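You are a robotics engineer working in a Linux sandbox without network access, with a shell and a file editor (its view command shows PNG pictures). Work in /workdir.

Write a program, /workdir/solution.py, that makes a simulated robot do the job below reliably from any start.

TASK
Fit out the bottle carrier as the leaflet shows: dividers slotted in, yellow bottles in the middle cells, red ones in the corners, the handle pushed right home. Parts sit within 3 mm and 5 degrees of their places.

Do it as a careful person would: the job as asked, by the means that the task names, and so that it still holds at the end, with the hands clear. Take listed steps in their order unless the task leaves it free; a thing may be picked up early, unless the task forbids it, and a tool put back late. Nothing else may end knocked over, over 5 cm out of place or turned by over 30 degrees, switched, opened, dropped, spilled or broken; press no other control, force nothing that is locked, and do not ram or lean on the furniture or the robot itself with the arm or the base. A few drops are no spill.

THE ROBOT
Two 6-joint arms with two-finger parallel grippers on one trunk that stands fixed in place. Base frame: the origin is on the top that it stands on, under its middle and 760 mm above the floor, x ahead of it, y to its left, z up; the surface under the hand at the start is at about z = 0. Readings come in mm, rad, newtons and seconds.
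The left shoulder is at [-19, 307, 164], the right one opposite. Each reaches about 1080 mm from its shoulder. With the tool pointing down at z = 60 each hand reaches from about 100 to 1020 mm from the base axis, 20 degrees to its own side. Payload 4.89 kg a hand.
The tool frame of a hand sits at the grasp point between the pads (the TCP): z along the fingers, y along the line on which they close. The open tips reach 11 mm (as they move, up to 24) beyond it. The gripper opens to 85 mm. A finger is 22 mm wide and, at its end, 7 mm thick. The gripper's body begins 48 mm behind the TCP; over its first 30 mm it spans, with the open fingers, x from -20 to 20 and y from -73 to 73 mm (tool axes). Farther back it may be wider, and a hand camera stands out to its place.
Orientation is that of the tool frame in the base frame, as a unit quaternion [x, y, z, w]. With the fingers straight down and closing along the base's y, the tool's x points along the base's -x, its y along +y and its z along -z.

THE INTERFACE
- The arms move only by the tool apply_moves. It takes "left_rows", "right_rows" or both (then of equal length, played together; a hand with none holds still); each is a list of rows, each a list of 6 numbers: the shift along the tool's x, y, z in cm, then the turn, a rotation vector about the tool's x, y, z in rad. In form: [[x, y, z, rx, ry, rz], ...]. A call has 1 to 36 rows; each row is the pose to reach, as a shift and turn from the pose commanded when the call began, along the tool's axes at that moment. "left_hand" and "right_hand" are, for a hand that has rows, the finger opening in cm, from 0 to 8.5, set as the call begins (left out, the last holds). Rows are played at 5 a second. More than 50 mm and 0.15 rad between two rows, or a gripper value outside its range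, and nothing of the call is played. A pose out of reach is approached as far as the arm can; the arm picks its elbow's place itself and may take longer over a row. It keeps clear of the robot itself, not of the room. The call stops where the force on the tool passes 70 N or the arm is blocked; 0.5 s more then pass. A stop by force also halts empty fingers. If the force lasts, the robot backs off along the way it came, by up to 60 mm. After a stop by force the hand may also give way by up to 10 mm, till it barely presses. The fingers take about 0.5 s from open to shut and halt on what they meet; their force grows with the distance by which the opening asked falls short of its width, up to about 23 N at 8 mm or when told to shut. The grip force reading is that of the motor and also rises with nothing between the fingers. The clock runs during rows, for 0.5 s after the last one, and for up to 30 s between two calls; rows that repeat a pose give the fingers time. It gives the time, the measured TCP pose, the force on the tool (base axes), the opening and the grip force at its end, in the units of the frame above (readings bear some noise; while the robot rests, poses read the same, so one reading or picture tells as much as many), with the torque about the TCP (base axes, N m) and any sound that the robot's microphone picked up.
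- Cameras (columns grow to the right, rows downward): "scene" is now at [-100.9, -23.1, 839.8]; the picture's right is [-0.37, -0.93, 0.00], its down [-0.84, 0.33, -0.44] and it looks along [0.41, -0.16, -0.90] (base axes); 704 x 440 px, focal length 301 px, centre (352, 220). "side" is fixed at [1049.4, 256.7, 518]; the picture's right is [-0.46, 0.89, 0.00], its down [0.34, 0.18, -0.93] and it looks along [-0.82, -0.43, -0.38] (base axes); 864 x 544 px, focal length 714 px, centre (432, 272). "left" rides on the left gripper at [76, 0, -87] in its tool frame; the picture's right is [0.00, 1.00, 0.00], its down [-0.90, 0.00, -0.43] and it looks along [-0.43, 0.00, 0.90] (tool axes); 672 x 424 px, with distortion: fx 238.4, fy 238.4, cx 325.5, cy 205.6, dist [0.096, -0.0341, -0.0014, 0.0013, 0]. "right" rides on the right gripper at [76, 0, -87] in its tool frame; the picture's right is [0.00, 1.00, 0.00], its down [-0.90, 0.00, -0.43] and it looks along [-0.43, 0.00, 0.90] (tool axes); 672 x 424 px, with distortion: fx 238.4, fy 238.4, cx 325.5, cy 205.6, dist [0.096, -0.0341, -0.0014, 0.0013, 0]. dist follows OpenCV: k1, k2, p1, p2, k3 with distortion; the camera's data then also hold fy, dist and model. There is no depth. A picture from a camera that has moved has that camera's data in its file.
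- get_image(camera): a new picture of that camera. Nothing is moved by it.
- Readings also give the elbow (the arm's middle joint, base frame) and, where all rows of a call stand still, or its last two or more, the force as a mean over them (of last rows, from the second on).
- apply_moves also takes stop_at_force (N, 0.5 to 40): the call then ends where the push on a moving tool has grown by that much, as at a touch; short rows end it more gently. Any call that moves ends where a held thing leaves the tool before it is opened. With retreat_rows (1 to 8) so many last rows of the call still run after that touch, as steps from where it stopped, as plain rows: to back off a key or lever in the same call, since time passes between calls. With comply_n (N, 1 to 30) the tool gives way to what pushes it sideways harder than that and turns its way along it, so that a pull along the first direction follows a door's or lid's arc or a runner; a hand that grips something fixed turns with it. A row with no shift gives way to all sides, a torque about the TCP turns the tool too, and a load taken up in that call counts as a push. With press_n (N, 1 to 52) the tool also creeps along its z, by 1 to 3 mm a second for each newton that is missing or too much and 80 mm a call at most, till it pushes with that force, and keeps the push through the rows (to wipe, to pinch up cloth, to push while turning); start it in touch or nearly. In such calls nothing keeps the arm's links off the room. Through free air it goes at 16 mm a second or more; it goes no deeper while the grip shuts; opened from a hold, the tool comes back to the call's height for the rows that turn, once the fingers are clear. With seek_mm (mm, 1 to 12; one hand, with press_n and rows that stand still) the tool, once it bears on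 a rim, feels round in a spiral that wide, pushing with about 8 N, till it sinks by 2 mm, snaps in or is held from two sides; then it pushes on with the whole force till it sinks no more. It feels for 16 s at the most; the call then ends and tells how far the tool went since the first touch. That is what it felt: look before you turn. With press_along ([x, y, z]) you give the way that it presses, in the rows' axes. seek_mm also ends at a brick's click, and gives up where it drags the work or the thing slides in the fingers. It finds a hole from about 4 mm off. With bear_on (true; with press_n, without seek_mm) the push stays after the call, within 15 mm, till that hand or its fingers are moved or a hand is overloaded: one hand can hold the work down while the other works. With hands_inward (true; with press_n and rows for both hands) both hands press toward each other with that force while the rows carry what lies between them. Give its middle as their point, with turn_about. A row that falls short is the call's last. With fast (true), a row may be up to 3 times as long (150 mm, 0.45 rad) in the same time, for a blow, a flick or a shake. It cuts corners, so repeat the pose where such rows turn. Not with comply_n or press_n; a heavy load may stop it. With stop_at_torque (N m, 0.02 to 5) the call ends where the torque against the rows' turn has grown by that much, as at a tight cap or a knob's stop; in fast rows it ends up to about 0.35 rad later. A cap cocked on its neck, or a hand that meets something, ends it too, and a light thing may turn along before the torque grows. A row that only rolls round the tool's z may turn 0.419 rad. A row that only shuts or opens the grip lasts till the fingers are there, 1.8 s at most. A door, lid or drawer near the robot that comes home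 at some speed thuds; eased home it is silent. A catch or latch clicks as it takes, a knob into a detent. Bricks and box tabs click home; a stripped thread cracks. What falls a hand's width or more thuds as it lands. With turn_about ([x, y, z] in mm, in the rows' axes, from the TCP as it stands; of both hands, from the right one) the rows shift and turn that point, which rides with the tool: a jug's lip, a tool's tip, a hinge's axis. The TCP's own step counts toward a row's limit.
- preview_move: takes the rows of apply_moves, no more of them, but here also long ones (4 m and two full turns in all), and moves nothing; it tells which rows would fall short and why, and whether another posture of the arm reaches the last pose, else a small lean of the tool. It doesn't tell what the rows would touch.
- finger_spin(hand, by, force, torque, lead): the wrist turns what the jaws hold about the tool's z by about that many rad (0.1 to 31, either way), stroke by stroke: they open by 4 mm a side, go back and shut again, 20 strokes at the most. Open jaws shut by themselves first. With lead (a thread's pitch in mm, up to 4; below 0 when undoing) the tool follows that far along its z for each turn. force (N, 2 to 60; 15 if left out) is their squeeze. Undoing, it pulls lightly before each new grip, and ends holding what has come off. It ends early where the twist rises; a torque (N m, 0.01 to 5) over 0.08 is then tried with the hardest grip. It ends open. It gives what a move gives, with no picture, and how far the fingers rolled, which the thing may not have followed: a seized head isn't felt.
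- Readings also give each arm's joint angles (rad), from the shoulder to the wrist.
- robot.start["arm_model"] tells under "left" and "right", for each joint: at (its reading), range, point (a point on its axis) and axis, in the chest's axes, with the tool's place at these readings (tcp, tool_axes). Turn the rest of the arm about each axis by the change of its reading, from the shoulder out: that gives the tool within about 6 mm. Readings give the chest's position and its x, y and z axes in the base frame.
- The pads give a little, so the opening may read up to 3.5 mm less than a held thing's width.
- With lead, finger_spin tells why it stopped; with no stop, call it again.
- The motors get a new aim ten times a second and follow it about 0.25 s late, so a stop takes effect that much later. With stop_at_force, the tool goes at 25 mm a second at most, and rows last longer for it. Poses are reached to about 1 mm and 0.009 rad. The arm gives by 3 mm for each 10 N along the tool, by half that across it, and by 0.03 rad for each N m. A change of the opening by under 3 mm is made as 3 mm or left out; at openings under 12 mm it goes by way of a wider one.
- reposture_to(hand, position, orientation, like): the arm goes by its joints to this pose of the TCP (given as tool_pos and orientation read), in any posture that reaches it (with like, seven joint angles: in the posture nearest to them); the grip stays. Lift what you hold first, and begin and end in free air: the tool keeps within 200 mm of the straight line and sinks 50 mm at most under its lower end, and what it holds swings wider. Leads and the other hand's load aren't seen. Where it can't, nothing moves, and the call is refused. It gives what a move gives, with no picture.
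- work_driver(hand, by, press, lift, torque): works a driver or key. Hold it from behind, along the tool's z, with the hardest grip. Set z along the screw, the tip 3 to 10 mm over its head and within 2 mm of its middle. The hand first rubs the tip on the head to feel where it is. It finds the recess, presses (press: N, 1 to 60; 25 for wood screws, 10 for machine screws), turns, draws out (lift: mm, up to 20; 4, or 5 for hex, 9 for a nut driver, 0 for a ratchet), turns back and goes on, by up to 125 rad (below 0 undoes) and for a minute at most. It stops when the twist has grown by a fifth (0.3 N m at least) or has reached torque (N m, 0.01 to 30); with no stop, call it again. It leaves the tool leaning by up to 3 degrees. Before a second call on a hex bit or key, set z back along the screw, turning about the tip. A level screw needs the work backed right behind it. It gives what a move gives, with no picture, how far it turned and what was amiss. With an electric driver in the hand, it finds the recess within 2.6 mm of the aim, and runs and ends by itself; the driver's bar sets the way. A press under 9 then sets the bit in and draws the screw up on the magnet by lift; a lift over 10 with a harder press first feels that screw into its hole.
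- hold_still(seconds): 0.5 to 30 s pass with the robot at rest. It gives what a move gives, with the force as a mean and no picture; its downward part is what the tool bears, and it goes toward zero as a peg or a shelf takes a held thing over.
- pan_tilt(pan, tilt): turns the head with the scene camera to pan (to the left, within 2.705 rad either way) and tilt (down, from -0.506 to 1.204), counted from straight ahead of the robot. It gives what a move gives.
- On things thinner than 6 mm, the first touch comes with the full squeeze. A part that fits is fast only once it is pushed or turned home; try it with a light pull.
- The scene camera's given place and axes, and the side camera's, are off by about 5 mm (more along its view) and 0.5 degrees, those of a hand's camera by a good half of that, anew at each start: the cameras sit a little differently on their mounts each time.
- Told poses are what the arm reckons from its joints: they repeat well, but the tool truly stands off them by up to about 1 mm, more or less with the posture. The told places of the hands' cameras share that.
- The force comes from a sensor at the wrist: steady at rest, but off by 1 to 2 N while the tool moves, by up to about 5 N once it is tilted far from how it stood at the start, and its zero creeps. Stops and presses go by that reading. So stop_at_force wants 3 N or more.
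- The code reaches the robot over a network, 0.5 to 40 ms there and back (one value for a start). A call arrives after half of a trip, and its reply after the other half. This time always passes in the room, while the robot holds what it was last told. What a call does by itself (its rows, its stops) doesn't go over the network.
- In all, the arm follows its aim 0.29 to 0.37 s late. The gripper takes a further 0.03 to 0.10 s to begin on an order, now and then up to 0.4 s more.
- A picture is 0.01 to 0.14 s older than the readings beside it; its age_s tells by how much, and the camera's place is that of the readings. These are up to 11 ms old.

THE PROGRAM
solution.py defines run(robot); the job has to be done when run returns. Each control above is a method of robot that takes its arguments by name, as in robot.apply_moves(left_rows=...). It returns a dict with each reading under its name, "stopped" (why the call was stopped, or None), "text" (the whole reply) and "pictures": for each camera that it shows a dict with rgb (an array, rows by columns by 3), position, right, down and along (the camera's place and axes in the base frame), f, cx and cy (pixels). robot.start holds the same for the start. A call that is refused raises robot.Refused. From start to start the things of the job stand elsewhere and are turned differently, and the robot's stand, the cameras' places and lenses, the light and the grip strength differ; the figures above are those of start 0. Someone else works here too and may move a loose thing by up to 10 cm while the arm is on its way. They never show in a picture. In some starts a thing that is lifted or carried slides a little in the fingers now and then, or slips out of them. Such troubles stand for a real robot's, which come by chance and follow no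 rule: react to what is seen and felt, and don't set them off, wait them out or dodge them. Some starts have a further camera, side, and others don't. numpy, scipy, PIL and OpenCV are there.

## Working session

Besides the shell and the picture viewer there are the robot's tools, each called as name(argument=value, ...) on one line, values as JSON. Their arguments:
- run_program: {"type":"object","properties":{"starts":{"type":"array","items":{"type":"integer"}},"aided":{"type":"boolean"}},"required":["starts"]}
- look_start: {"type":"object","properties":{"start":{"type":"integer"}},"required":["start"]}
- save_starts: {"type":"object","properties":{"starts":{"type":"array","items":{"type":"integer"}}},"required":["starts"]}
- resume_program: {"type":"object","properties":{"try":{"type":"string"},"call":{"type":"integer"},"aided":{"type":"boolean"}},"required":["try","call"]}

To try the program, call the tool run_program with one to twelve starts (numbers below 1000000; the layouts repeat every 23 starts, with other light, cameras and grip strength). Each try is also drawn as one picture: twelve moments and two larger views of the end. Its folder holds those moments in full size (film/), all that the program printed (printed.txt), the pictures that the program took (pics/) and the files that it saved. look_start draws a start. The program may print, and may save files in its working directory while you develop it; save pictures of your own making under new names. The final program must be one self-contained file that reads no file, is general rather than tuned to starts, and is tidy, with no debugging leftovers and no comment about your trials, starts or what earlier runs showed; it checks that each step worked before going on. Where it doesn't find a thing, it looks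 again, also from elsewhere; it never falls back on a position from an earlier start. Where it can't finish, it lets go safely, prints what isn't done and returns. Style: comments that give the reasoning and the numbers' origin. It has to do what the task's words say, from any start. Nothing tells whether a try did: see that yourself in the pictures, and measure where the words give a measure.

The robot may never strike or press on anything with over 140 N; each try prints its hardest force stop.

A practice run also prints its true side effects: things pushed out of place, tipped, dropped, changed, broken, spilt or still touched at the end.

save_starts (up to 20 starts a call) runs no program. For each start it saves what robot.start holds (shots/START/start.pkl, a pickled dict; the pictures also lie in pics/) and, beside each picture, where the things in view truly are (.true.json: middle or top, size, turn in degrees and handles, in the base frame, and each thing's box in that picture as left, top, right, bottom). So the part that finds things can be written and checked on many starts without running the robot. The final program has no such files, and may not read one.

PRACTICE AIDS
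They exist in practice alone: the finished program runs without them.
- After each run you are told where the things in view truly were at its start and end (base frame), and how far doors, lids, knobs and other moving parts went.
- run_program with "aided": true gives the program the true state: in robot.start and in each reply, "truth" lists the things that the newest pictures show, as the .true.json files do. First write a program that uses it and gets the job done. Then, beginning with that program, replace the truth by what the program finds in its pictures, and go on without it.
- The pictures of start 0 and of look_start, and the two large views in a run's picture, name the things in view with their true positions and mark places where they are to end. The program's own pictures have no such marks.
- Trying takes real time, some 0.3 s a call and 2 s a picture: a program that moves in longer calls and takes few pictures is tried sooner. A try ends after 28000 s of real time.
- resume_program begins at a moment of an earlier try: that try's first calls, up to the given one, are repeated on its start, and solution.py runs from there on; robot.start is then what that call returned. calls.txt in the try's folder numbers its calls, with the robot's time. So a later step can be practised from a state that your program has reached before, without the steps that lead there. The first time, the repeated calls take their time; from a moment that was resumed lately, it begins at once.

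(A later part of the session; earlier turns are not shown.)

```bash
cd /workdir; cat src/e_vision.py src/f_finding.py
```

```text
# ------------------------------------------------------------------ pictures


def nudge(step):
    """The pose of a small step: a shift in mm and a turn in degrees about x, y and z."""
    return pose(step[:3], rotation(np.radians(step[3:])))


CLEAR_EDGE = 0.04       # a change of 4 % a pixel is about three times what wood grain and noise give
BEARINGS = 12


def edge_votes(rgb):
    """For each of twelve bearings, how clearly (0 to 1) an edge runs that way at each pixel."""
    gx, gy = cv2.Sobel(rgb, -1, 1, 0, scale=1 / 8), cv2.Sobel(rgb, -1, 0, 1, scale=1 / 8)
    xx, xy, yy = (gx * gx).sum(2), (gx * gy).sum(2), (gy * gy).sum(2)
    # Relative to the local brightness, so that shade matters little; 40 keeps the grain of dark places down.
    power = (xx + yy) / (np.linalg.norm(cv2.blur(rgb, (7, 7)), axis=2) + 40) ** 2
    clear, doubled = power / (power + (2 * CLEAR_EDGE) ** 2), np.arctan2(-2 * xy, yy - xx)
    return np.array([clear * np.exp(6 * (np.cos(doubled - np.float32(2 * np.pi * k / BEARINGS)) - 1)) for k in range(BEARINGS)])


def soften(votes, blur):
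    """Blurred, so that a coarse search does not step over an edge, and less their surroundings, so that clutter earns nothing."""
    return np.array([cv2.GaussianBlur(layer, (0, 0), blur) - cv2.blur(layer, (21, 21)) for layer in votes])


def bearing_index(directions):
    return np.rint(np.arctan2(directions[..., 1], directions[..., 0]) * BEARINGS / np.pi).astype(int) % BEARINGS


class View:
    """One picture, with the camera's pose and the balls of the robot that may stand in its way."""

    def __init__(self, picture, correction, blockers):
        self.rgb = cv2.GaussianBlur(picture["rgb"].astype(np.float32), (0, 0), 0.6)
        axes = Rotation.from_matrix(np.array([picture["right"], picture["down"], picture["along"]]).T).as_matrix()
        self.told = pose(picture["position"], axes)
        self.pose = self.told @ correction
        self.focal = np.array([picture["f"], picture.get("fy", picture["f"])])
        self.centre = np.array([picture["cx"], picture["cy"]])
        self.distortion = picture.get("dist", np.zeros(5))
        self.blockers = blockers

    @cached_property
    def votes(self):
        """Edge votes for a coarse and for a fine search, as bytes to spare memory."""
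        votes = edge_votes(self.rgb)
        return [np.rint(127 * soften(votes, blur)).astype(np.int8) for blur in (2.0, 0.7)]

    def pixels(self, points, camera=None):
        camera = self.pose if camera is None else camera
        local = (points - camera[:3, 3]) @ camera[:3, :3]
        x, y = (local[..., k] / np.maximum(local[..., 2], 1e-3) for k in (0, 1))
        k1, k2, p1, p2, k3 = self.distortion
        r2 = np.minimum(x * x + y * y, 2.6)     # beyond the picture's corners the polynomial would fold back
        stretch = 1 + r2 * (k1 + r2 * (k2 + r2 * k3))
        x, y = np.clip(x, -9, 9), np.clip(y, -9, 9)
        bent = np.stack([x * stretch + 2 * p1 * x * y + p2 * (r2 + 2 * x * x), y * stretch + p1 * (r2 + 2 * y * y) + 2 * p2 * x * y], -1)
        return bent * self.focal + self.centre

    def framed(self, pixels, margin=3):
        return np.all((pixels > margin) & (pixels < np.array(self.rgb.shape[1::-1]) - 1 - margin), axis=-1)

    def sees(self, points, things):
        """Which points are in the picture and hidden neither by the robot nor by one of the things."""
        seen = self.framed(self.pixels(points))
        eye = self.pose[:3, 3]
        rays, balls = points[seen] - eye, self.blockers[:, :3] - eye
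        reach = np.linalg.norm(rays, axis=1)[:, None]
        along = rays @ balls.T / reach
        blocked = (along > 0) & (along < reach) & ((balls ** 2).sum(1) - along ** 2 < self.blockers[:, 3] ** 2)
        seen[seen] = ~blocked.any(1)
        for thing in things:
            back = inverse(thing.pose)
            for solid in OPAQUE[thing.kind]:
                # Shrunk a little, so that a body does not hide its own edges.
                seen[seen] = ~solid.hides(place(back, eye), place(back, points[seen]), -0.3)
        return seen

    def sample(self, pixels, image=None):
        image = self.rgb if image is None else image
        flat = pixels.reshape(len(pixels), -1, 2).astype(np.float32)
        return cv2.remap(image, flat, None, cv2.INTER_LINEAR, borderMode=cv2.BORDER_REPLICATE).reshape(*pixels.shape[:-1], *image.shape[2:])


# ------------------------------------------------------------------ outlines


def strokes(lines, spacing):
    """Points along straight lines, short of their ends, and the lines' directions there."""
    points, directions = [], []
    for a, b in np.array(lines, float):
        count = max(1, int(np.linalg.norm(b - a) / spacing))
        points.append(a + np.outer((np.arange(count) + 0.5) / count, b - a))
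        directions.append(np.tile(unit(b - a), (count, 1)))
    return np.vstack(points), np.vstack(directions)


def chain(corners):
    return list(zip(corners, corners[1:]))


def carrier_outline():
    # The boards' edges are bevelled, so the inner ones show 0.9 and 0.4 mm outside the inner faces.
    end_inner, half_inner = END_INNER + 0.9, HALF_INNER + 0.4
    lines = []
    for s in (-1, 1):
        lines += [((-END_INNER, s * v, WALL_TOP), (END_INNER, s * v, WALL_TOP)) for v in (half_inner, HALF_OUTER)]
        lines += chain([(-END_OUTER, s * HALF_OUTER, 0), (END_OUTER, s * HALF_OUTER, 0)])
        lines += chain([(s * END_OUTER, -HALF_OUTER, 0), (s * END_OUTER, HALF_OUTER, 0)])
        for u, shape in ((end_inner, END_SHAPE[1:4]), (END_OUTER, END_SHAPE[:4])):
            lines.append(((s * u, -14, END_TOP), (s * u, 14, END_TOP)))
            for t in (-1, 1):
                lines += chain([(s * u, t * v, z) for v, z in shape])
    return strokes(lines, 4.0)


def sheet_outline(kind, eye):
    height = SHEET_SIZE[kind][1]
    slot = (height - SLOT_DEPTH, height - CHAMFER) if kind == "long" else (CHAMFER, SLOT_DEPTH)
    along, across = [], []
    for leaf in leaves(kind):
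        along += [(leaf[0], leaf[1]), (leaf[4], leaf[5])]
        for foot, brow in ((leaf[3], leaf[4]), (leaf[6], leaf[5])):     # the two chamfers at the leaf's top
            at_slot = abs(foot[0]) < 50
            along.append([(foot[0], z) for z in (slot if at_slot else (CHAMFER, height - CHAMFER))])
            beyond = np.sign(foot[0] - brow[0]) * (eye[0] - foot[0])
            if at_slot and kind == "short":     # the web above its slot leaves a dark groove beside each leaf
                across += [brow, (foot[0], height)]
            elif beyond < height - eye[2]:      # the chamfer faces away from the eye
                across.append(brow)
            else:
                across += [foot, brow] if at_slot and beyond > 0 else [foot]
    # Seen edge-on from above, as in the hand, only the short edges across its top tell where a divider is along its
    # length and how it is pitched. The long ones are then thinned out, or their slight bias would outvote these.
    edge_on = abs(eye[1]) < 8 and eye[2] > height + 30
    lengthwise = strokes([[(x, s * SHEET / 2, z) for x, z in line] for line in along for s in (-1, 1)], 25 if edge_on else 4)
    crosswise = strokes([((x, -1.8, z), (x, 1.8, z)) for x, z in across], 0.6 if edge_on else 1.2)
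    return np.vstack([lengthwise[0], crosswise[0]]), np.vstack([lengthwise[1], crosswise[1]])


def turned_outline(shape, eye):
    """The silhouette of a turned shape with flat ends, and the whole rim of an end that faces the eye."""
    out, bearing = np.hypot(*eye[:2]), np.arctan2(eye[1], eye[0])
    rings = np.array([(0, shape[0][1]), *shape, (0, shape[-1][1])], float)
    rise = np.diff(rings, axis=0)
    # A point of a band faces the eye where swing * cos(its angle from the eye's bearing) + level > 0.
    swing, level = rise[:, 1] * out, -rise[:, 1] * rings[:-1, 0] - rise[:, 0] * (eye[2] - rings[:-1, 1])
    lines = []
    for k, (radius, z) in enumerate(shape):
        angles = np.linspace(-np.pi, np.pi, int(2 * radius) + 1)
        facing = np.cos((angles[1:] + angles[:-1]) / 2)[:, None] * swing[k:k + 2] + level[k:k + 2] > 0
        arcs = chain([(radius * np.cos(bearing + a), radius * np.sin(bearing + a), z) for a in angles])
        lines += [arc for arc, (below, above) in zip(arcs, facing) if below != above or (above and k in (0, len(shape) - 1))]
        if k and abs(level[k]) < swing[k]:
            for a in bearing + np.arccos(-level[k] / swing[k]) * np.array([-1, 1]):
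                lines.append([(r * np.cos(a), r * np.sin(a), height) for r, height in shape[k - 1:k + 1]])
    return lines


CARRIER_OUTLINE = carrier_outline()


def outline(thing, eye):
    """Points on the edges that a thing may show to an eye (in its own frame), and the edges' directions."""
    if thing.kind == "carrier":
        return CARRIER_OUTLINE
    if thing.kind in SHEET_SIZE:
        return sheet_outline(thing.kind, eye)
    shapes = (BARE_FILLING, CAP) if thing.kind == "bottle" and thing.pose[2, 2] < 0.5 else TURNED[thing.kind]
    return strokes([line for shape in shapes for line in turned_outline(shape, eye)], 4.0)


class Edges:
    """The edges of a thing as one view should show them."""

    def __init__(self, view, thing, others):
        points, directions = outline(thing, place(inverse(thing.pose), view.pose[:3, 3]))
        world = place(thing.pose, points)
        at = view.pixels(world)
        run = view.pixels(place(thing.pose, points + directions)) - at
        # An edge that points at the camera has no direction in the picture.
        keep = np.linalg.norm(run, axis=1) * np.linalg.norm(world - view.pose[:3, 3], axis=1) > 0.25 * view.focal[0]
        keep[keep] = view.sees(world[keep], [thing, *others])
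        self.view, self.points, self.at, self.along = view, points[keep], at[keep], unit(run[keep])
        self.across = self.along[:, ::-1] * (1, -1)

    def shifts(self, where, camera=None):
        """How far each edge point moves across its edge when thing and camera are at these poses."""
        return ((self.view.pixels(place(where, self.points), camera) - self.at) * self.across).sum(1)

    def votes(self, poses, fine):
        """For each of many poses of the thing, the sum of the picture's votes along its edges."""
        table = self.view.votes[fine]
        pixels = self.view.pixels(self.points @ poses[:, :3, :3].transpose(0, 2, 1) + poses[:, None, :3, 3])
        columns, rows = np.moveaxis(np.rint(pixels).astype(int), -1, 0)
        return table[bearing_index(self.along), np.clip(rows, 0, table.shape[1] - 1), np.clip(columns, 0, table.shape[2] - 1)].sum(1)

    def nearest(self, spread):
        """For each point the offset of the clearest edge within about spread pixels, and that edge's weight from 0 to 1."""
        if not len(self.at):
            return np.zeros((2, 0))
        steps = np.arange(-5.5, 5.6, 0.5)
        grid = (self.at[:, None, None] + steps[:, None, None] * self.across[:, None, None]
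                + np.array([-1.5, 0, 1.5])[:, None] * self.along[:, None, None])
        colours = self.view.sample(grid).mean(2)
        sharp = np.linalg.norm(colours[:, 2:] - colours[:, :-2], axis=2) / (np.linalg.norm(colours, axis=2).mean(1, keepdims=True) + 40)
        before, peak, after, offsets = sharp[:, :-2], sharp[:, 1:-1], sharp[:, 2:], steps[2:-2]
        weight = np.where((peak > before) & (peak >= after), peak ** 2 / (peak ** 2 + CLEAR_EDGE ** 2), 0)
        best = (weight * np.exp(-0.5 * (offsets / spread) ** 2)).argmax(1)
        a, b, c, w = (values[np.arange(len(best)), best] for values in (before, peak, after, weight))
        return offsets[best] + 0.25 * (a - c) / np.minimum(a - 2 * b + c, -1e-9) * (w > 0), w


def slopes(function, count):
    """The derivatives of a function of so many numbers, at zero."""
    zero = function(np.zeros(count))
    return np.array([(function(0.05 * step) - zero) / 0.05 for step in np.eye(count)]).T


def robust_step(slope, offsets, weights, prior, scale):
    """The least-squares step that explains the offsets, with outliers set aside. prior = (value so far, spread)."""
    step = np.zeros(slope.shape[1])
    for narrow in (3, 2, 1.4, 1, 1):
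        w = weights / (1 + ((offsets - slope @ step) / (narrow * scale)) ** 2) ** 2
        normal = slope.T @ (w[:, None] * slope) + np.diag(prior[1] ** -2.0)
        step = np.linalg.solve(normal, slope.T @ (w * offsets) - prior[0] / prior[1] ** 2)
    return step, normal


class Fit:
    """A thing's pose after fitting its outline to pictures. Of the count outline points in view, the share support lies on edges."""

    def __init__(self, views, thing, others, ranges, pivot=None, search=True):
        """ranges: how far the thing may be off along and about each axis of the pivot frame (its own if None)."""
        self.views, self.thing, self.others = views, thing, [other for other in others if other is not thing]
        self.free, self.pivot = np.flatnonzero(ranges), thing.pose if pivot is None else pivot
        ranges = np.array(ranges, float)[self.free]
        # In pixels. A bottle shows the edge of its glass against a light ground, and that of its filling against a dark one.
        on_edge = 1.2 if thing.kind == "bottle" else 0.8
        self.pose, self.support, self.count, self.numbers = thing.pose, 0.0, 0, np.zeros(len(ranges))
        for spread in [None] * search + [2.5, 1.5, 1.2]:
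            edges = [Edges(view, Thing(thing.kind, self.pose), self.others) for view in views]
            slope = slopes(lambda step: np.concatenate([e.shifts(self.moved(self.numbers + step)[0]) for e in edges]), len(ranges))
            self.count = len(slope)
            if self.count < 12:
                self.support = 0.0
                return
            if spread is None:
                step = self.search(edges, slope, ranges)
            else:
                offsets, weights = np.hstack([e.nearest(spread) for e in edges])
                step, normal = robust_step(slope, offsets, weights, (self.numbers, ranges / 3), 0.8)
                self.support = float(np.mean(weights * (np.abs(offsets - slope @ step) < on_edge)))
            self.numbers = self.numbers + step
            self.pose = self.moved(self.numbers)[0]
        self.spread = np.sqrt(np.diag(np.linalg.inv(normal)))

    def moved(self, numbers):
        """The thing's pose for each row of numbers."""
        steps = np.zeros((len(np.atleast_2d(numbers)), 6))
        steps[:, self.free] = numbers
        poses = np.tile(np.eye(4), (len(steps), 1, 1))
        poses[:, :3, :3], poses[:, :3, 3] = Rotation.from_rotvec(steps[:, 3:], degrees=True).as_matrix(), steps[:, :3]
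        return self.pivot @ poses @ (inverse(self.pivot) @ self.thing.pose)

    def search(self, edges, slope, ranges):
        """Of all steps within the ranges, the one that lays most of the outline on edges. Coarse to fine."""
        pixel = 1 / np.maximum(np.percentile(np.abs(slope), 90, axis=0), 1e-3)     # what shifts the outline by a pixel
        centres, extent = np.zeros((1, len(ranges))), ranges
        for fine, stride in enumerate((2.5, 1.0)):
            counts = np.maximum(2 * extent / (stride * pixel), 1)
            while counts.prod() * len(centres) > 4000:
                counts = np.maximum(0.9 * counts, 1)
            counts = np.rint(counts).astype(int) | 1
            axes = [(np.arange(n) - n // 2) * 2 * r / n for n, r in zip(counts, extent)]
            steps = (centres[:, None] + np.stack(np.meshgrid(*axes), -1).reshape(-1, len(ranges))).reshape(-1, len(ranges))
            poses = self.moved(steps)
            centres = steps[np.argsort(-sum(e.votes(poses, fine) for e in edges))[:10]]
            extent = np.minimum(extent, 1.5 * extent / counts)
        return centres[0]


def calibrate(views, carrier, others):
    """The correction of a camera's told mount, and the carrier's pose, from views of the carrier from several sides."""
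    # Each view is first fitted by itself, as the mount's error puts the carrier elsewhere in each.
    edges, others = [], [other for other in others if other is not carrier]
    for view in views:
        fit = Fit([view], carrier, others, (15, 15, 0, 0, 0, 5))
        fit = Fit([view], Thing("carrier", fit.pose), others, (9, 9, 16, 0, 0, 1.5))
        fit = Fit([view], Thing("carrier", fit.pose), others, (4, 4, 7, 0.8, 0.8, 1.5), search=False)
        if fit.support > 0.5:
            edges.append(Edges(view, Thing("carrier", fit.pose), others))
    if len(edges) < 2:
        return None
    # A mount is off by about 3 mm, more along the view, and 0.3 degrees; the tool stands off its told place by up to 1 mm.
    spreads = np.r_[3, 3, 6, 0.4, 0.4, 0.4, 20, 20, 5, [0.25] * 3 * len(edges)]
    numbers = np.zeros(len(spreads))

    def shifts(n):
        where = carrier.pose @ nudge([n[6], n[7], 0, 0, 0, n[8]])
        return np.concatenate([e.shifts(where, pose(off) @ e.view.told @ nudge(n[:6])) for e, off in zip(edges, n[9:].reshape(-1, 3))])

    offsets, weights = np.hstack([e.nearest(1.2) for e in edges])
    for scale in (8, 1.5, 0.7):
        slope = slopes(lambda step: shifts(numbers + step), len(numbers))
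        numbers += robust_step(slope, offsets - shifts(numbers), weights / 4, (numbers, spreads), scale)[0]
    return nudge(numbers[:6]), carrier.pose @ nudge([numbers[6], numbers[7], 0, 0, 0, numbers[8]])
# ------------------------------------------------------------------ finding things on the table

GRID = 2.0
REACH_X, REACH_Y = np.arange(70, 560, GRID), np.arange(-690, 500, GRID)     # the table, as far as both arms work on it
ON_SIDE = turn(Y, 90)       # lays a turned part down, its z along x


def tints(rgb):
    """How far (0 to 1) each colour is that of the light wood, of a bottle's cap or filling, or of the green knob."""
    r, g, b = np.moveaxis(rgb, -1, 0)
    warmth, hue = (r - b) / (r + 10), (g - b) / np.maximum(r - b, 1)     # hue: 0 for red, 0.55 for the wood, 0.7 for yellow

    def above(value, limit, width):
        return np.clip((value - limit) / width + 0.5, 0, 1)

    warm = above(warmth, 0.25, 0.15)
    return {"wood": warm * above(hue, 0.38, 0.15) * above(0.8, hue, 0.1),
            "red": warm * above(0.25, hue, 0.15),
            "yellow": warm * above(hue, 0.5, 0.15) * above(0.9, hue, 0.1),
            "green": above((g - np.maximum(r, b)) / (g + 10), 0.12, 0.15)}


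def shows_colour(view, part, where):
    """Whether a picture has the colour of a bottle's cap or the handle's knob where it would be at this pose."""
    heights, colour, least = ((160, 164), part.colour, 0.85) if part.kind == "bottle" else ((230, 234, 238), "green", 0.5)
    pixels = view.pixels(place(where, [(x, y, z) for x in (-6, 6) for y in (-6, 6) for z in heights]))
    return np.mean(view.framed(pixels) * tints(view.sample(pixels))[colour]) > least


def strip(start, end, half, y=0.0):
    return chain([(start, y - half), (end, y - half), (end, y + half), (start, y + half), (start, y - half)])


class Pattern:
    """What a resting thing shows from above, in a level plane at some height over its origin: edges, and coloured spots."""

    def __init__(self, kind, height, lines, spots, colours, repeat, attitude=np.eye(4)):
        self.kind, self.height, self.spots, self.colours, self.attitude = kind, height, np.array(spots, float), colours, attitude
        self.points, self.directions = strokes(lines, 8.0)
        self.yaws = np.arange(0, repeat, 3.0)       # after repeat degrees it looks the same


def sheet_pattern(kind):
    length, height = SHEET_SIZE[kind]
    ends = [((x, -SHEET / 2), (x, SHEET / 2)) for x in (-length / 2, length / 2)]
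    return Pattern(kind, height, strip(-length / 2, length / 2, SHEET / 2) + 2 * ends,
                   [(x * length, 0) for x in (-0.45, -0.3, -0.1, 0.1, 0.3, 0.45)], ["wood"], 180)


def fallen_sheet_pattern(kind):
    """Only the slots tell its foot from its top, so they count three times."""
    length, height = SHEET_SIZE[kind]
    slot = (height - SLOT_DEPTH, height) if kind == "long" else (0, SLOT_DEPTH)
    slots = [[(x + s * SLOT_WIDTH / 2, z) for z in slot] for x in SLOTS[kind] for s in (-1, 1)]
    return Pattern(kind, SHEET / 2, strip(-length / 2, length / 2, height / 2, height / 2) + 3 * slots,
                   [(x * length, z * height) for x in (-0.42, -0.1, 0.1, 0.42) for z in (0.1, 0.5, 0.9)], ["wood"], 360, turn(X, -90))


def handle_pattern(slope):
    """Its knob is higher than its tip by the slope, as it is on a flat top."""
    return Pattern("handle", 2 * slope, strip(0, ROD_LENGTH, ROD_RADIUS) + strip(ROD_LENGTH, HANDLE_LENGTH, KNOB_RADIUS),
                   [(x, y) for x in (229, 236) for y in (-5, 5)], ["green"], 360, turn(Y, -slope) @ ON_SIDE)


WALL_MIDDLE = (HALF_INNER + HALF_OUTER) / 2
PATTERNS = {
    "carrier": Pattern("carrier", WALL_TOP, [line for s in (-1, 1) for line in strip(-END_OUTER, END_OUTER, 4, s * WALL_MIDDLE)],
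                       [(u, v) for u in (-98, -50, 0, 50, 98) for v in (-WALL_MIDDLE, WALL_MIDDLE)], ["wood"], 180),
    "long": sheet_pattern("long"),
    "short": sheet_pattern("short"),
    "fallen long": fallen_sheet_pattern("long"),
    "fallen short": fallen_sheet_pattern("short"),
    "handle": handle_pattern(0),
    "fallen handle": handle_pattern(np.degrees((KNOB_RADIUS - ROD_RADIUS) / ROD_LENGTH)),
    "bottle": Pattern("bottle", BOTTLE_HEIGHT, chain([CAP_RADIUS * np.array([np.cos(a), np.sin(a)]) for a in np.linspace(0, 2 * np.pi, 25)]),
                      [(0, 0), (9, 0), (0, 9), (-9, 0), (0, -9)], ["red", "yellow"], 1),
    "fallen bottle": Pattern("bottle", 0, strip(0, 90, BOTTLE_RADIUS)[::2] + 3 * strip(CAP_FOOT, BOTTLE_HEIGHT, CAP_RADIUS),
                             [(8, 0), (75, 0), (95, 0), (157, -8), (157, 0), (157, 8)], ["red", "yellow"], 360, ON_SIDE),
}


def plan(views, z, things):
    """The views laid onto a level plane and averaged: edge votes and tints. Only what lies in the plane agrees in all."""
    points = np.stack([*np.meshgrid(REACH_X, REACH_Y), np.full((len(REACH_Y), len(REACH_X)), z)], -1)
    total, count = 0, 0
    for view in views:
        seen = view.sees(points[2::5, 2::5].reshape(-1, 3), things).reshape(points[2::5, 2::5].shape[:2])
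        seen = cv2.resize(seen.astype(np.float32), points.shape[1::-1])
        rgb = view.sample(view.pixels(points))
        colours = tints(rgb)
        total, count = total + seen * np.array([*soften(edge_votes(rgb), 1.0), *colours.values()]), count + seen
    mean = total / (count + 0.3)
    return mean[:BEARINGS], dict(zip(colours, mean[BEARINGS:]))


def candidates(views, pattern, base, things):
    """The likeliest places for a pattern whose origin is at the height base, the best first."""
    votes, colours = plan(views, base + pattern.height, things)
    rim = int(HANDLE_LENGTH / GRID) + 5
    layers = np.pad(np.array([*votes, *(colours[name] for name in pattern.colours)]), ((0, 0), (rim, rim), (rim, rim)))
    shape = votes.shape[1:]

    def mean(indices, points):
        total = np.zeros(shape, np.float32)
        for index, (x, y) in zip(indices, np.rint(points / GRID).astype(int) + rim):
            total += layers[index, y:y + shape[0], x:x + shape[1]]
        return total / len(points)

    best, best_yaw, best_colour = np.zeros(shape, np.float32), np.zeros(shape), np.zeros(shape, int)
    for yaw in pattern.yaws:
        R = turn(Z, yaw)[:2, :2].T
        edges = mean(bearing_index(pattern.directions @ R), pattern.points @ R)
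        for k in range(len(pattern.colours)):
            score = edges * mean([BEARINGS + k] * len(pattern.spots), pattern.spots @ R)
            better = score > best
            best[better], best_yaw[better], best_colour[better] = score[better], yaw, k
    rows, columns = np.nonzero((best == cv2.dilate(best, np.ones((13, 13), np.uint8))) & (best > 0.01))
    for row, column in sorted(zip(rows, columns), key=lambda at: -best[at]):
        where = shift(REACH_X[column], REACH_Y[row], base) @ turn(Z, best_yaw[row, column]) @ pattern.attitude
        colour = pattern.colours[best_colour[row, column]] if pattern.kind == "bottle" else None
        yield best[row, column], Thing(pattern.kind, where, colour)


def overlaps(thing, others):
    """Whether a thing would be inside the carrier or run through one of the others."""
    if thing.kind == "carrier":
        return False
    balls = place_balls(thing.pose, PART_BALLS[thing.kind])
    inside = [np.all(np.abs(place(inverse(other.pose), balls[:, :3])[:, :2]) < (END_OUTER, HALF_OUTER), axis=1).any()
              for other in others if other.kind == "carrier"]
    return any(inside) or clearance(balls, others) < -4


def likelier(known, other, margin):
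    """Of two fits the first, which is nearer to what was known before, unless the other one is clearly better.

    A pose at which nearly all of the thing is hidden fits well by chance, so it also has to explain more of the picture."""
    better = other and other.support > known.support + margin and other.support * other.count > known.support * known.count
    return other if better else known


def refit(views, thing, others, slack, search=True):
    """Fit a resting thing that may have been shifted by up to slack mm and turned a little."""
    vertical = np.arange(3) == np.argmax(np.abs(thing.pose[2, :3]))     # which of its own axes
    turnable = np.array([1, 1, thing.kind not in TURNED])

    def fit(height, tilt):
        ranges = np.r_[np.where(vertical, height, slack), np.where(vertical, 2 + slack / 3, tilt) * turnable]
        return Fit(views, thing, others, ranges, pose(middle(thing), thing.pose[:3, :3]), search)

    level = fit(1.5, 0)
    if search and (not vertical[2] if thing.kind in TURNED else vertical[1]):
        # One that lies on its side may be propped on a clip or on a board's edge, but it cannot sink into the table.
        propped = fit(15, 25)
        if lowest(place_balls(propped.pose, PART_BALLS[thing.kind])) > -4:
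            return likelier(level, propped, 0.1)
    return level
```

```bash
cd /workdir; cat src/g_scene.py src/h_ways.py
```

```text
# ------------------------------------------------------------------ knowing where everything is

STOCK = {("long", None): 1, ("short", None): 2, ("bottle", "yellow"): 2, ("bottle", "red"): 4, ("handle", None): 1}
# The patterns to look for, and the heights at which their origins may rest: on a board, or on the table beside it.
RESTS = [("bottle", BOARD_TOP), ("handle", CRADLE), ("long", BOARD_TOP), ("short", BOARD_TOP),
         ("bottle", 0.0), ("long", 0.0), ("short", 0.0),
         *(("fallen " + kind, base + half) for base in (0, BOARD_TOP)
           for kind, half in (("bottle", BOTTLE_RADIUS), ("handle", ROD_RADIUS), ("long", SHEET / 2), ("short", SHEET / 2)))]
# The share of its outline that has to lie on edges for a thing to count as seen. It is about 0.75 where the thing is,
# and 0.25 to 0.4 by chance.
PROOF = {"carrier": 0.45, "long": 0.5, "short": 0.5, "handle": 0.45, "bottle": 0.46}


class Mishap(Exception):
    """A step went wrong, and has to be begun again."""


def in_view(fit):
    """Whether enough of a thing's outline is in the picture to judge it by: 100 mm of a part's, 400 mm of the carrier's."""
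    return fit.count >= (100 if fit.thing.kind == "carrier" else 25)


def seen(fit):
    return in_view(fit) and fit.support >= PROOF[fit.thing.kind]


def plain(fit):
    """Shifted along its length, a thing still lays much of its outline on edges; so only a wide pass is beyond doubt."""
    return in_view(fit) and fit.support >= PROOF[fit.thing.kind] + 0.12


def verify(views, thing, others):
    """Fit a thing to all views. The cameras disagree by a few mm, so each view has its own say on whether it is there."""
    fit = refit(views, thing, others, 8)
    if len(views) > 1:
        singles = [refit([view], Thing(thing.kind, fit.pose), others, 4, search=False) for view in views]
        fit.support = np.average([some.support for some in singles], weights=[some.count + 1e-6 for some in singles])
    return fit


class Scene:
    """The cameras, and what they have shown so far."""

    def __init__(self, body):
        self.body, self.things = body, body.things
        self.things.append(Thing("fixtures", np.eye(4)))
        self.mounts = {camera: np.eye(4) for camera in (*HANDS, "scene")}   # corrections of the cameras' told places
        self.carrier = None
        self.seats = {}         # the parts that are in the carrier, with their poses in its frame

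    def look(self, camera):
        picture = self.body.robot.get_image(camera=camera)["pictures"][camera]
        for hand, load in self.body.load.items():
            if load:
                load[0].pose = self.body.tool(hand) @ inverse(load[1])
        balls = np.vstack([self.body.balls(hand) for hand in HANDS])
        housing = np.linalg.norm(balls[:, :3] - picture["position"], axis=1) < balls[:, 3] + 30
        return View(picture, self.mounts[camera], balls[~housing])

    def look_from(self, hand, poses):
        """Pictures from those of the tool poses that the hand can get to."""
        return [self.look(hand) for T in poses if not self.body.travel(hand, T)]

    def loose(self):
        held = [load[0] for load in self.body.load.values() if load]
        return [thing for thing in self.things if (thing.kind, thing.colour) in STOCK and thing not in self.seats and thing not in held]

    def missing(self, kind, colour):
        return STOCK[kind, colour] - sum((thing.kind, thing.colour) == (kind, colour) for thing in self.things)

    def move_carrier(self, where):
        # Its x points to the robot's right, the end at which the leaflet shows the handle going in.
        self.carrier.pose = where @ turn(Z, 180 * (where[1, 0] > 0))
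        for part, seat in self.seats.items():
            part.pose = self.carrier.pose @ seat

    def discover(self, views, name, base, others, accept=lambda thing: True):
        """The best fit of a pattern in the views that does not overlap one of the others, or None."""
        best, most = None, 0
        pattern = PATTERNS[name]
        hopefuls = ((score, thing) for score, thing in candidates(views, pattern, base, others) if accept(thing) and not overlaps(thing, others))
        for score, thing in islice(hopefuls, 5):
            fit = verify(views, thing, others)
            if seen(fit) and score * fit.support > most:
                best, most = fit, score * fit.support
                if plain(fit):
                    break
        return best

    def gather(self, views):
        """Add the parts that are still missing, as far as the views show them."""
        for name, base in RESTS:
            kind = PATTERNS[name].kind
            while any(self.missing(*sort) > 0 for sort in STOCK if sort[0] == kind):
                fit = self.discover(views, name, base, self.things, lambda thing: self.missing(thing.kind, thing.colour) > 0)
                if not fit:
                    break
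                self.things.append(Thing(kind, fit.pose, fit.thing.colour))

    def look_down(self):
        """The head's picture of the table, with both arms out of its way."""
        for hand in HANDS:      # straight up first, as it may not yet be known what stands round them
            if self.body.aim[hand][2, 3] < 415:
                self.body.go(hand, raised(self.body.aim[hand], 420))
        for hand in sorted(("right", "left"), key=self.body.usual, reverse=True):     # a change of posture needs most room
            self.body.park(hand)
        self.body.now = self.body.robot.pan_tilt(pan=0.0, tilt=1.15)
        return self.look("scene")

    def lookouts(self, hand, wide):
        """Tool poses from which a hand's camera looks straight down (a lean of 25) on its own side of the carrier."""
        y = self.carrier.pose[1, 3] if self.carrier else 0
        spots = [(480, 0), (480, 200), (300, 330), (480, 400)] if wide else [(380, 180), (360, 300)]
        return [hand_down((x, y + SIDE[hand] * out, 340), 0, 25) for x, out in spots]

    def find_carrier(self, views):
        fit = self.discover(views, "carrier", 0.0, self.things[:1])
        if fit and not self.carrier:
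            self.carrier = Thing("carrier", fit.pose)
            self.things.append(self.carrier)
        if fit:
            self.move_carrier(fit.pose)
        return bool(fit)

    def calibrate(self, hand):
        """Turning the hand over the carrier tells the camera's true mount from the carrier's true place."""
        views = []
        for yaws in ((0, 90, -90), (45, -45)):
            views += self.look_from(hand, [hand_down(self.carrier.pose[:3, 3] + 290 * Z, SIDE[hand] * yaw, 10) for yaw in yaws])
            result = calibrate(views, self.carrier, self.things)
            if result:
                self.mounts[hand] = result[0]
                self.move_carrier(result[1])
                for view in views:
                    view.pose = view.told @ result[0]
                return views
            self.find_carrier(views[-1:])
        raise Stuck(f"the {hand} camera did not show the carrier clearly")

    def survey(self, first=False):
        """Find the carrier and all loose parts afresh: with the head, then with the hands, from more places if need be."""
        head = self.look_down()
        if not self.carrier or not seen(refit([head], self.carrier, self.things, 15)):
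            if not self.find_carrier([head]) and not self.find_carrier(self.look_from("left", self.lookouts("left", True))):
                raise Stuck("the carrier was not found")
        views = []
        for hand in ("right", "left"):
            views += self.calibrate(hand) if first else []
            views += self.look_from(hand, self.lookouts(hand, False))
        # The head's camera is about 10 mm off at the table; the carrier, which the hands have measured, sets it right.
        fit = refit([head], self.carrier, self.things, 15)
        if seen(fit):
            head.pose = self.carrier.pose @ inverse(fit.pose) @ head.pose
            self.mounts["scene"] = inverse(head.told) @ head.pose
        upended = [thing for thing in self.loose() if on_end(thing)]    # only the hands stand a divider so
        for hand in (None, "left", "right"):
            views += self.look_from(hand, self.lookouts(hand, True)) if hand else [head]
            for thing in self.loose():
                self.things.remove(thing)
            self.things += [thing for thing in upended if seen(verify(views, thing, self.things))]
            self.gather(views)
            if not any(self.missing(*sort) for sort in STOCK):
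                break

    def follow(self, view, thing, sure=plain):
        """Check a resting thing against a picture, and search for it unless that leaves one sure. Tells if it was seen."""
        fit = likelier(refit([view], thing, self.things, 1.5, search=False), refit([view], thing, self.things, 8), 0.06)
        if in_view(fit) and not sure(fit):
            others = [other for other in self.things if other is not thing and not (thing is self.carrier and other in self.seats)]
            rests = [("carrier", 0.0)] if thing is self.carrier else [rest for rest in RESTS if PATTERNS[rest[0]].kind == thing.kind]

            def near(new):      # someone may move a thing by 100 mm
                return new.colour == thing.colour and np.linalg.norm(middle(new) - middle(thing)) < 150

            for name, base in rests:
                fit = likelier(fit, self.discover([view], name, base, others, near), 0.12)
        if seen(fit) and thing is self.carrier:
            self.move_carrier(fit.pose)
        elif seen(fit):
            thing.pose = fit.pose
        return seen(fit)

    def review(self, hand, part):
        """Look at a part that is about to be taken, and at what stands round it. Tells if the part was seen."""
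        view = self.look(hand)
        for thing in [self.carrier, *self.loose()]:
            if thing is not part and np.linalg.norm((middle(thing) - middle(part))[:2]) < 200:
                self.follow(view, thing, sure=seen)
        return self.follow(view, part)
# ------------------------------------------------------------------ how each part is held and where it goes

CLEAR = END_TOP + 18            # whatever is this high passes over the carrier, the tallest of the things
HOME = END_OUTER - ROD_LENGTH   # where the handle's tip is when its knob meets the end board
# With its tip here the handle's middle of mass, 135 mm back, is in the outer half of the first hole. If it tips
# at all, its tip goes up, away from the bottles' caps.
BALANCED = -31.0
LEVEL = inverse(ON_SIDE)
TIGHT, AMPLE = 2.0, 12.0        # the least clearance accepted, and one beyond which more is no better


def threaded(u):
    """The handle in the line of the two holes, with its tip at u."""
    return shift(u, 0, HOLE_HEIGHT) @ ON_SIDE


# The leaflet's steps, with each part's place in the carrier's frame. Parts come in from its +y side, so far cells go first.
STEPS = [("long", None, shift(0, 0, FLOOR)),
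         *(("short", None, shift(u, 0, FLOOR) @ turn(Z, 90)) for u in (CELL / 2, -CELL / 2)),
         *(("bottle", "yellow", shift(0, v, FLOOR)) for v in (-CELL / 2, CELL / 2)),
         *(("bottle", "red", shift(u, v, FLOOR)) for u in (CELL, -CELL) for v in (-CELL / 2, CELL / 2)),
         ("handle", None, threaded(HOME))]


def across_side(z, lean, back):
    """Grips on a lying turned part at z along its axis, with the TCP short of the axis by back, and the camera on either side."""
    return [LEVEL @ hand_down((z, 0, 0), 0, lean) @ turn(Z, flip) @ shift(0, 0, -back) for flip in (0, 180)]


def across_face(z, width, depth):
    """Grips on either face of a lying divider, on a width centred at z. One corner of each finger tip dips in by depth."""
    return [shift(0, 0, z) @ turn(X, side) @ hand_down((0, 0, SHEET / 2 - depth), 0, lean) @ shift(11, 0, -tip_reach(width))
            for lean in (45, 37, 30) for side in (90, -90)]


def on_face(kind, opening):
    """Tool poses with both finger tips on the middle of a lying divider's face."""
    faces = [shift(0, 0, SHEET_SIZE[kind][1] / 2) @ turn(X, side) for side in (90, -90)]
    return [face @ hand_down((0, 0, SHEET / 2 + tip_reach(opening)), yaw) for yaw in range(0, 360, 45) for face in faces]


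def by_corner(kind):
    """Grips on a divider's top corner; first those with the camera uppermost while it stands on its other end."""
    length, height = SHEET_SIZE[kind]
    return [hand_down((length / 2 - 8, 0, height - 8), 0, lean) @ turn(Z, flip) for flip in (180, 0) for lean in (45, 57, 33)]


# grips: poses of the tool in the part's frame, the best first. spins: turns about its z after which the part is the same.
# The fingers' opening on the way to it, what they read while they hold it (the pads give), and their opening to leave it.
# feel: how far beyond the grip the fingers creep on until they touch, where its depth is too fine for a camera.
Hold = namedtuple("Hold", "grips spins opening width release feel", defaults=[0])
HOLDS = {
    # A divider is held by its top, leaning so that the camera sees both of its ends. The short one is held off
    # its middle, where the finger tips would meet the long one.
    "long": Hold([hand_down((x, 0, 74), 0, lean) for x, lean in ((0, 15), (5, 12), (15, 0))], (0, 180), 35, 6, 16),
    "short": Hold([hand_down((x, 0, 97), 0, lean) for x, lean in ((25, 25), (25, 30))], (0, 180), 35, 6, 16),
    "bottle": Hold([hand_down((0, 0, 163), 0, lean) for lean in (0, 10, -10, 20, -20, 30)], range(-180, 180, 15), 52, 27, 46),
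    # By its body, near its middle of mass, and leaning towards the cap: once it is upright the hand still points down a little.
    "fallen bottle": Hold([grip for z, lean in ((45, 30), (60, 30), (60, 38), (75, 25)) for grip in across_side(z, lean, 8)],
                          (0, 12, -12, 22, -22), 68, 54, 80),
    # A fallen divider is taken by its edges, stood on its end, and from there by its faces onto its foot. The short one
    # is wider than the jaws open, but a finger's corner fits 3.5 mm deep into its slot.
    "fallen long": Hold(across_face(37.5, 75, 4.5), (0, 180), 85, 75, 81, feel=4),
    "fallen short": Hold(across_face(65, 54, 3.5), (0, 180), 60, 54, 60, feel=4),
    **{"upended " + kind: Hold(by_corner(kind), (0, 180), 35, 6, 30) for kind in SHEET_SIZE},
    **{"pressed " + kind: Hold(on_face(kind, 45), (0,), 45, None, 45, feel=4) for kind in SHEET_SIZE},
    # Far enough back that the fingers are still outside the carrier when the handle is balanced in the first hole.
    "handle": Hold([grip for lean in (10, 0, -10, 18) for back in (13, 17) for grip in across_side(160, lean, back)],
                   (0, 8, -8, 16, -16, 26, -26), 36, 15.5, 40),
    # Far enough from the tip that the fingers are clear of the second end board when the handle is home.
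    "threaded handle": Hold([grip for lean, back in ((0, 12), (10, 12), (-10, 12), (0, 17)) for grip in across_side(48, lean, back)],
                            (0, 15, -15), 32, 15.5, 32),
}


def ways_in(kind, seat, height=0):
    """Ways into a seat, as the part's poses in the carrier's frame. The last but one is just inside the opening.

    They begin 20 mm beside the carrier, on the side away from the robot, and at least at this height."""
    if kind == "handle":
        # First alongside the carrier, since from before the hole the hand's camera sees neither hole nor carrier.
        before = threaded(END_OUTER + 15)
        approach = [raised(T, max(height, HOLE_HEIGHT)) for T in (shift(0, 120) @ threaded(-60), shift(0, 50) @ before, before)]
        ways = [distinct([*approach, before, threaded(END_INNER - 10), threaded(BALANCED)])]
    elif kind == "threaded handle":
        ways = [[*map(threaded, (-END_INNER + 15, -END_INNER - 10, HOME))]]
    else:
        # The long divider has only 0.5 mm to spare at each end, so it passes between the tall ends turned a little.
        # A corner bottle keeps 4 mm further from them till it is over its cell.
        asides = {"long": [turn(Z, 20), turn(Z, -20)], "short": [np.eye(4), turn(Z, 12), turn(Z, -12)],
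                  "bottle": [shift(-4 * np.sign(seat[0, 3]))]}[kind]
        low, inside = (113, 65) if kind == "bottle" else (93, 70)   # low is 13 mm over the short dividers, or 11 over the walls
        ways = []
        for aside in asides:
            above = raised(seat @ aside, max(height, low))
            beside = shift(0, HALF_OUTER + 20 - (place_balls(above, PART_BALLS[kind]) @ (0, 1, 0, -1)).min())
            ways.append(distinct([beside @ above, above, raised(above, low), raised(seat, low), raised(seat, inside), seat]))
    return [[T @ turn(Z, spin) for T in way] for way in ways for spin in HOLDS[kind].spins]


def open_ways(kind, seat, frame, others):
    """The ways into a seat that the part itself has room to begin: low ones, or else those over what stands before it."""
    for height in (0, CLEAR):
        ways = [way for way in ways_in(kind, seat, height)
                if clearance(np.vstack([place_balls(frame @ T, PART_BALLS[kind]) for T in straight(*way[:2], 9)]), others) > TIGHT]
        if ways:
            break
    return ways


def lifted(kind, T, above=CLIP_TOP + 16, least=30):
    """A part's pose straight over T, by at least so much, at which all of it is above a height.

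    The usual height clears the clips even if the part slides 15 mm down in the fingers."""
    return shift(0, 0, max(above - lowest(place_balls(T, PART_BALLS[kind])), least)) @ T


def ways_down(kind, spots, attitude=np.eye(4)):
    """Ways to stand a part on any of these spots, in the base frame."""
    ends = [pose(spot) @ turn(Z, spin) @ attitude for spot in spots for spin in range(0, 360, 20)]
    return [[lifted(kind, end), end] for end in ends]


def over(T, least=0):
    """The tool's pose straight above T, and at least so much, at which the finger tips clear everything."""
    return raised(T, max(T[2, 3] + least, CLEAR + 30))


def poised(T, distance=55):
    """The tool's pose so far up from a grip, square to the line on which the fingers close.

    Coming from there, even a rolled hand keeps the part midway between its fingers."""
    return pose(distance * unit(Z - T[2, 1] * T[:3, 1])) @ T


def descent(T):
    """The way down to a grip."""
    return [over(poised(T), 15), poised(T), T]


Plan = namedtuple("Plan", "hand hold way")      # hold: the tool's pose in the part's frame


def merit(body, hand, path, opening, part):
    """The room along a path of tool poses; below TIGHT it won't do.

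    Some is taken off for a hand that is rolled sideways, and for an elbow within 39 degrees of straight: a part that
    slides in the fingers may call for 40 mm more reach."""
    arm = body.arms[hand]
    if not arm.reaches(path, spare=1) or any(close(path[-1], T, (12, 8)) for T in body.shunned):
        return -np.inf
    stretch = max(0.78, *(np.cos(arm.joints(T)[2]) for T in path)) - 0.78
    poses = [T for A, B in zip(path, path[1:]) for T in straight(A, B, int(gap(A, B)[0] / 30) + 2)]
    ground = np.clip(lowest(place_balls(part.pose, PART_BALLS[part.kind])), 0, BOARD_TOP)    # the table or a board
    room = body.room(hand, poses[::-1], opening, but=[part], ground=ground, need=TIGHT)
    return min(room, AMPLE) - 6 * abs(path[-1][2, 1]) - 50 * stretch if room >= TIGHT else -np.inf


def choose(body, hands, part, hold, frame, ways, carried=True):
    """The roomiest plan to take a part and bring it along one of the ways (given in frame), with its score."""
    best, most = None, -np.inf
    for second, hand in enumerate(hands):
        arm = body.arms[hand]
        for rank, grip in enumerate(hold.grips):
            handicap = 2 * second + 0.4 * rank      # in mm of room, for a hand and a grip that are not the first choice
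            if most >= AMPLE - 1.5 - handicap:
                break
            takes = [turn(Z, spin) @ grip for spin in hold.spins]
            takes = [(merit(body, hand, descent(part.pose @ take), hold.opening, part), take) for take in takes]
            takes = [(room, take, arm.joints(part.pose @ take)[5]) for room, take in takes if room > -np.inf]
            puts = [(merit(body, hand, [frame @ T @ grip for T in way], hold.release + 4, part), way) for way in ways if takes]
            puts = [(room, way, arm.joints(frame @ way[0] @ grip)[5]) for room, way in puts if room > -np.inf]
            # Each radian that the wrist has to roll counts as a little less room, and more so with a load.
            pairs = [(min(room, later) - handicap - 0.2 * abs(roll) - 0.5 * abs(roll - then), take, way)
                     for room, take, roll in takes for later, way, then in puts]
            for score, take, way in sorted(pairs, key=lambda pair: -pair[0])[:6]:
                ends = lifted(part.kind, part.pose) @ take, frame @ way[0] @ grip
                if score > most and (not carried or body.route(hand, *ends, hold.width, (part, take), body.parked[OTHER[hand]])):
                    # The way is made to fit the part's own frame, whichever spin it is taken at.
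                    best, most = Plan(hand, take, [T @ grip @ inverse(take) for T in way]), score
    return most, best
```

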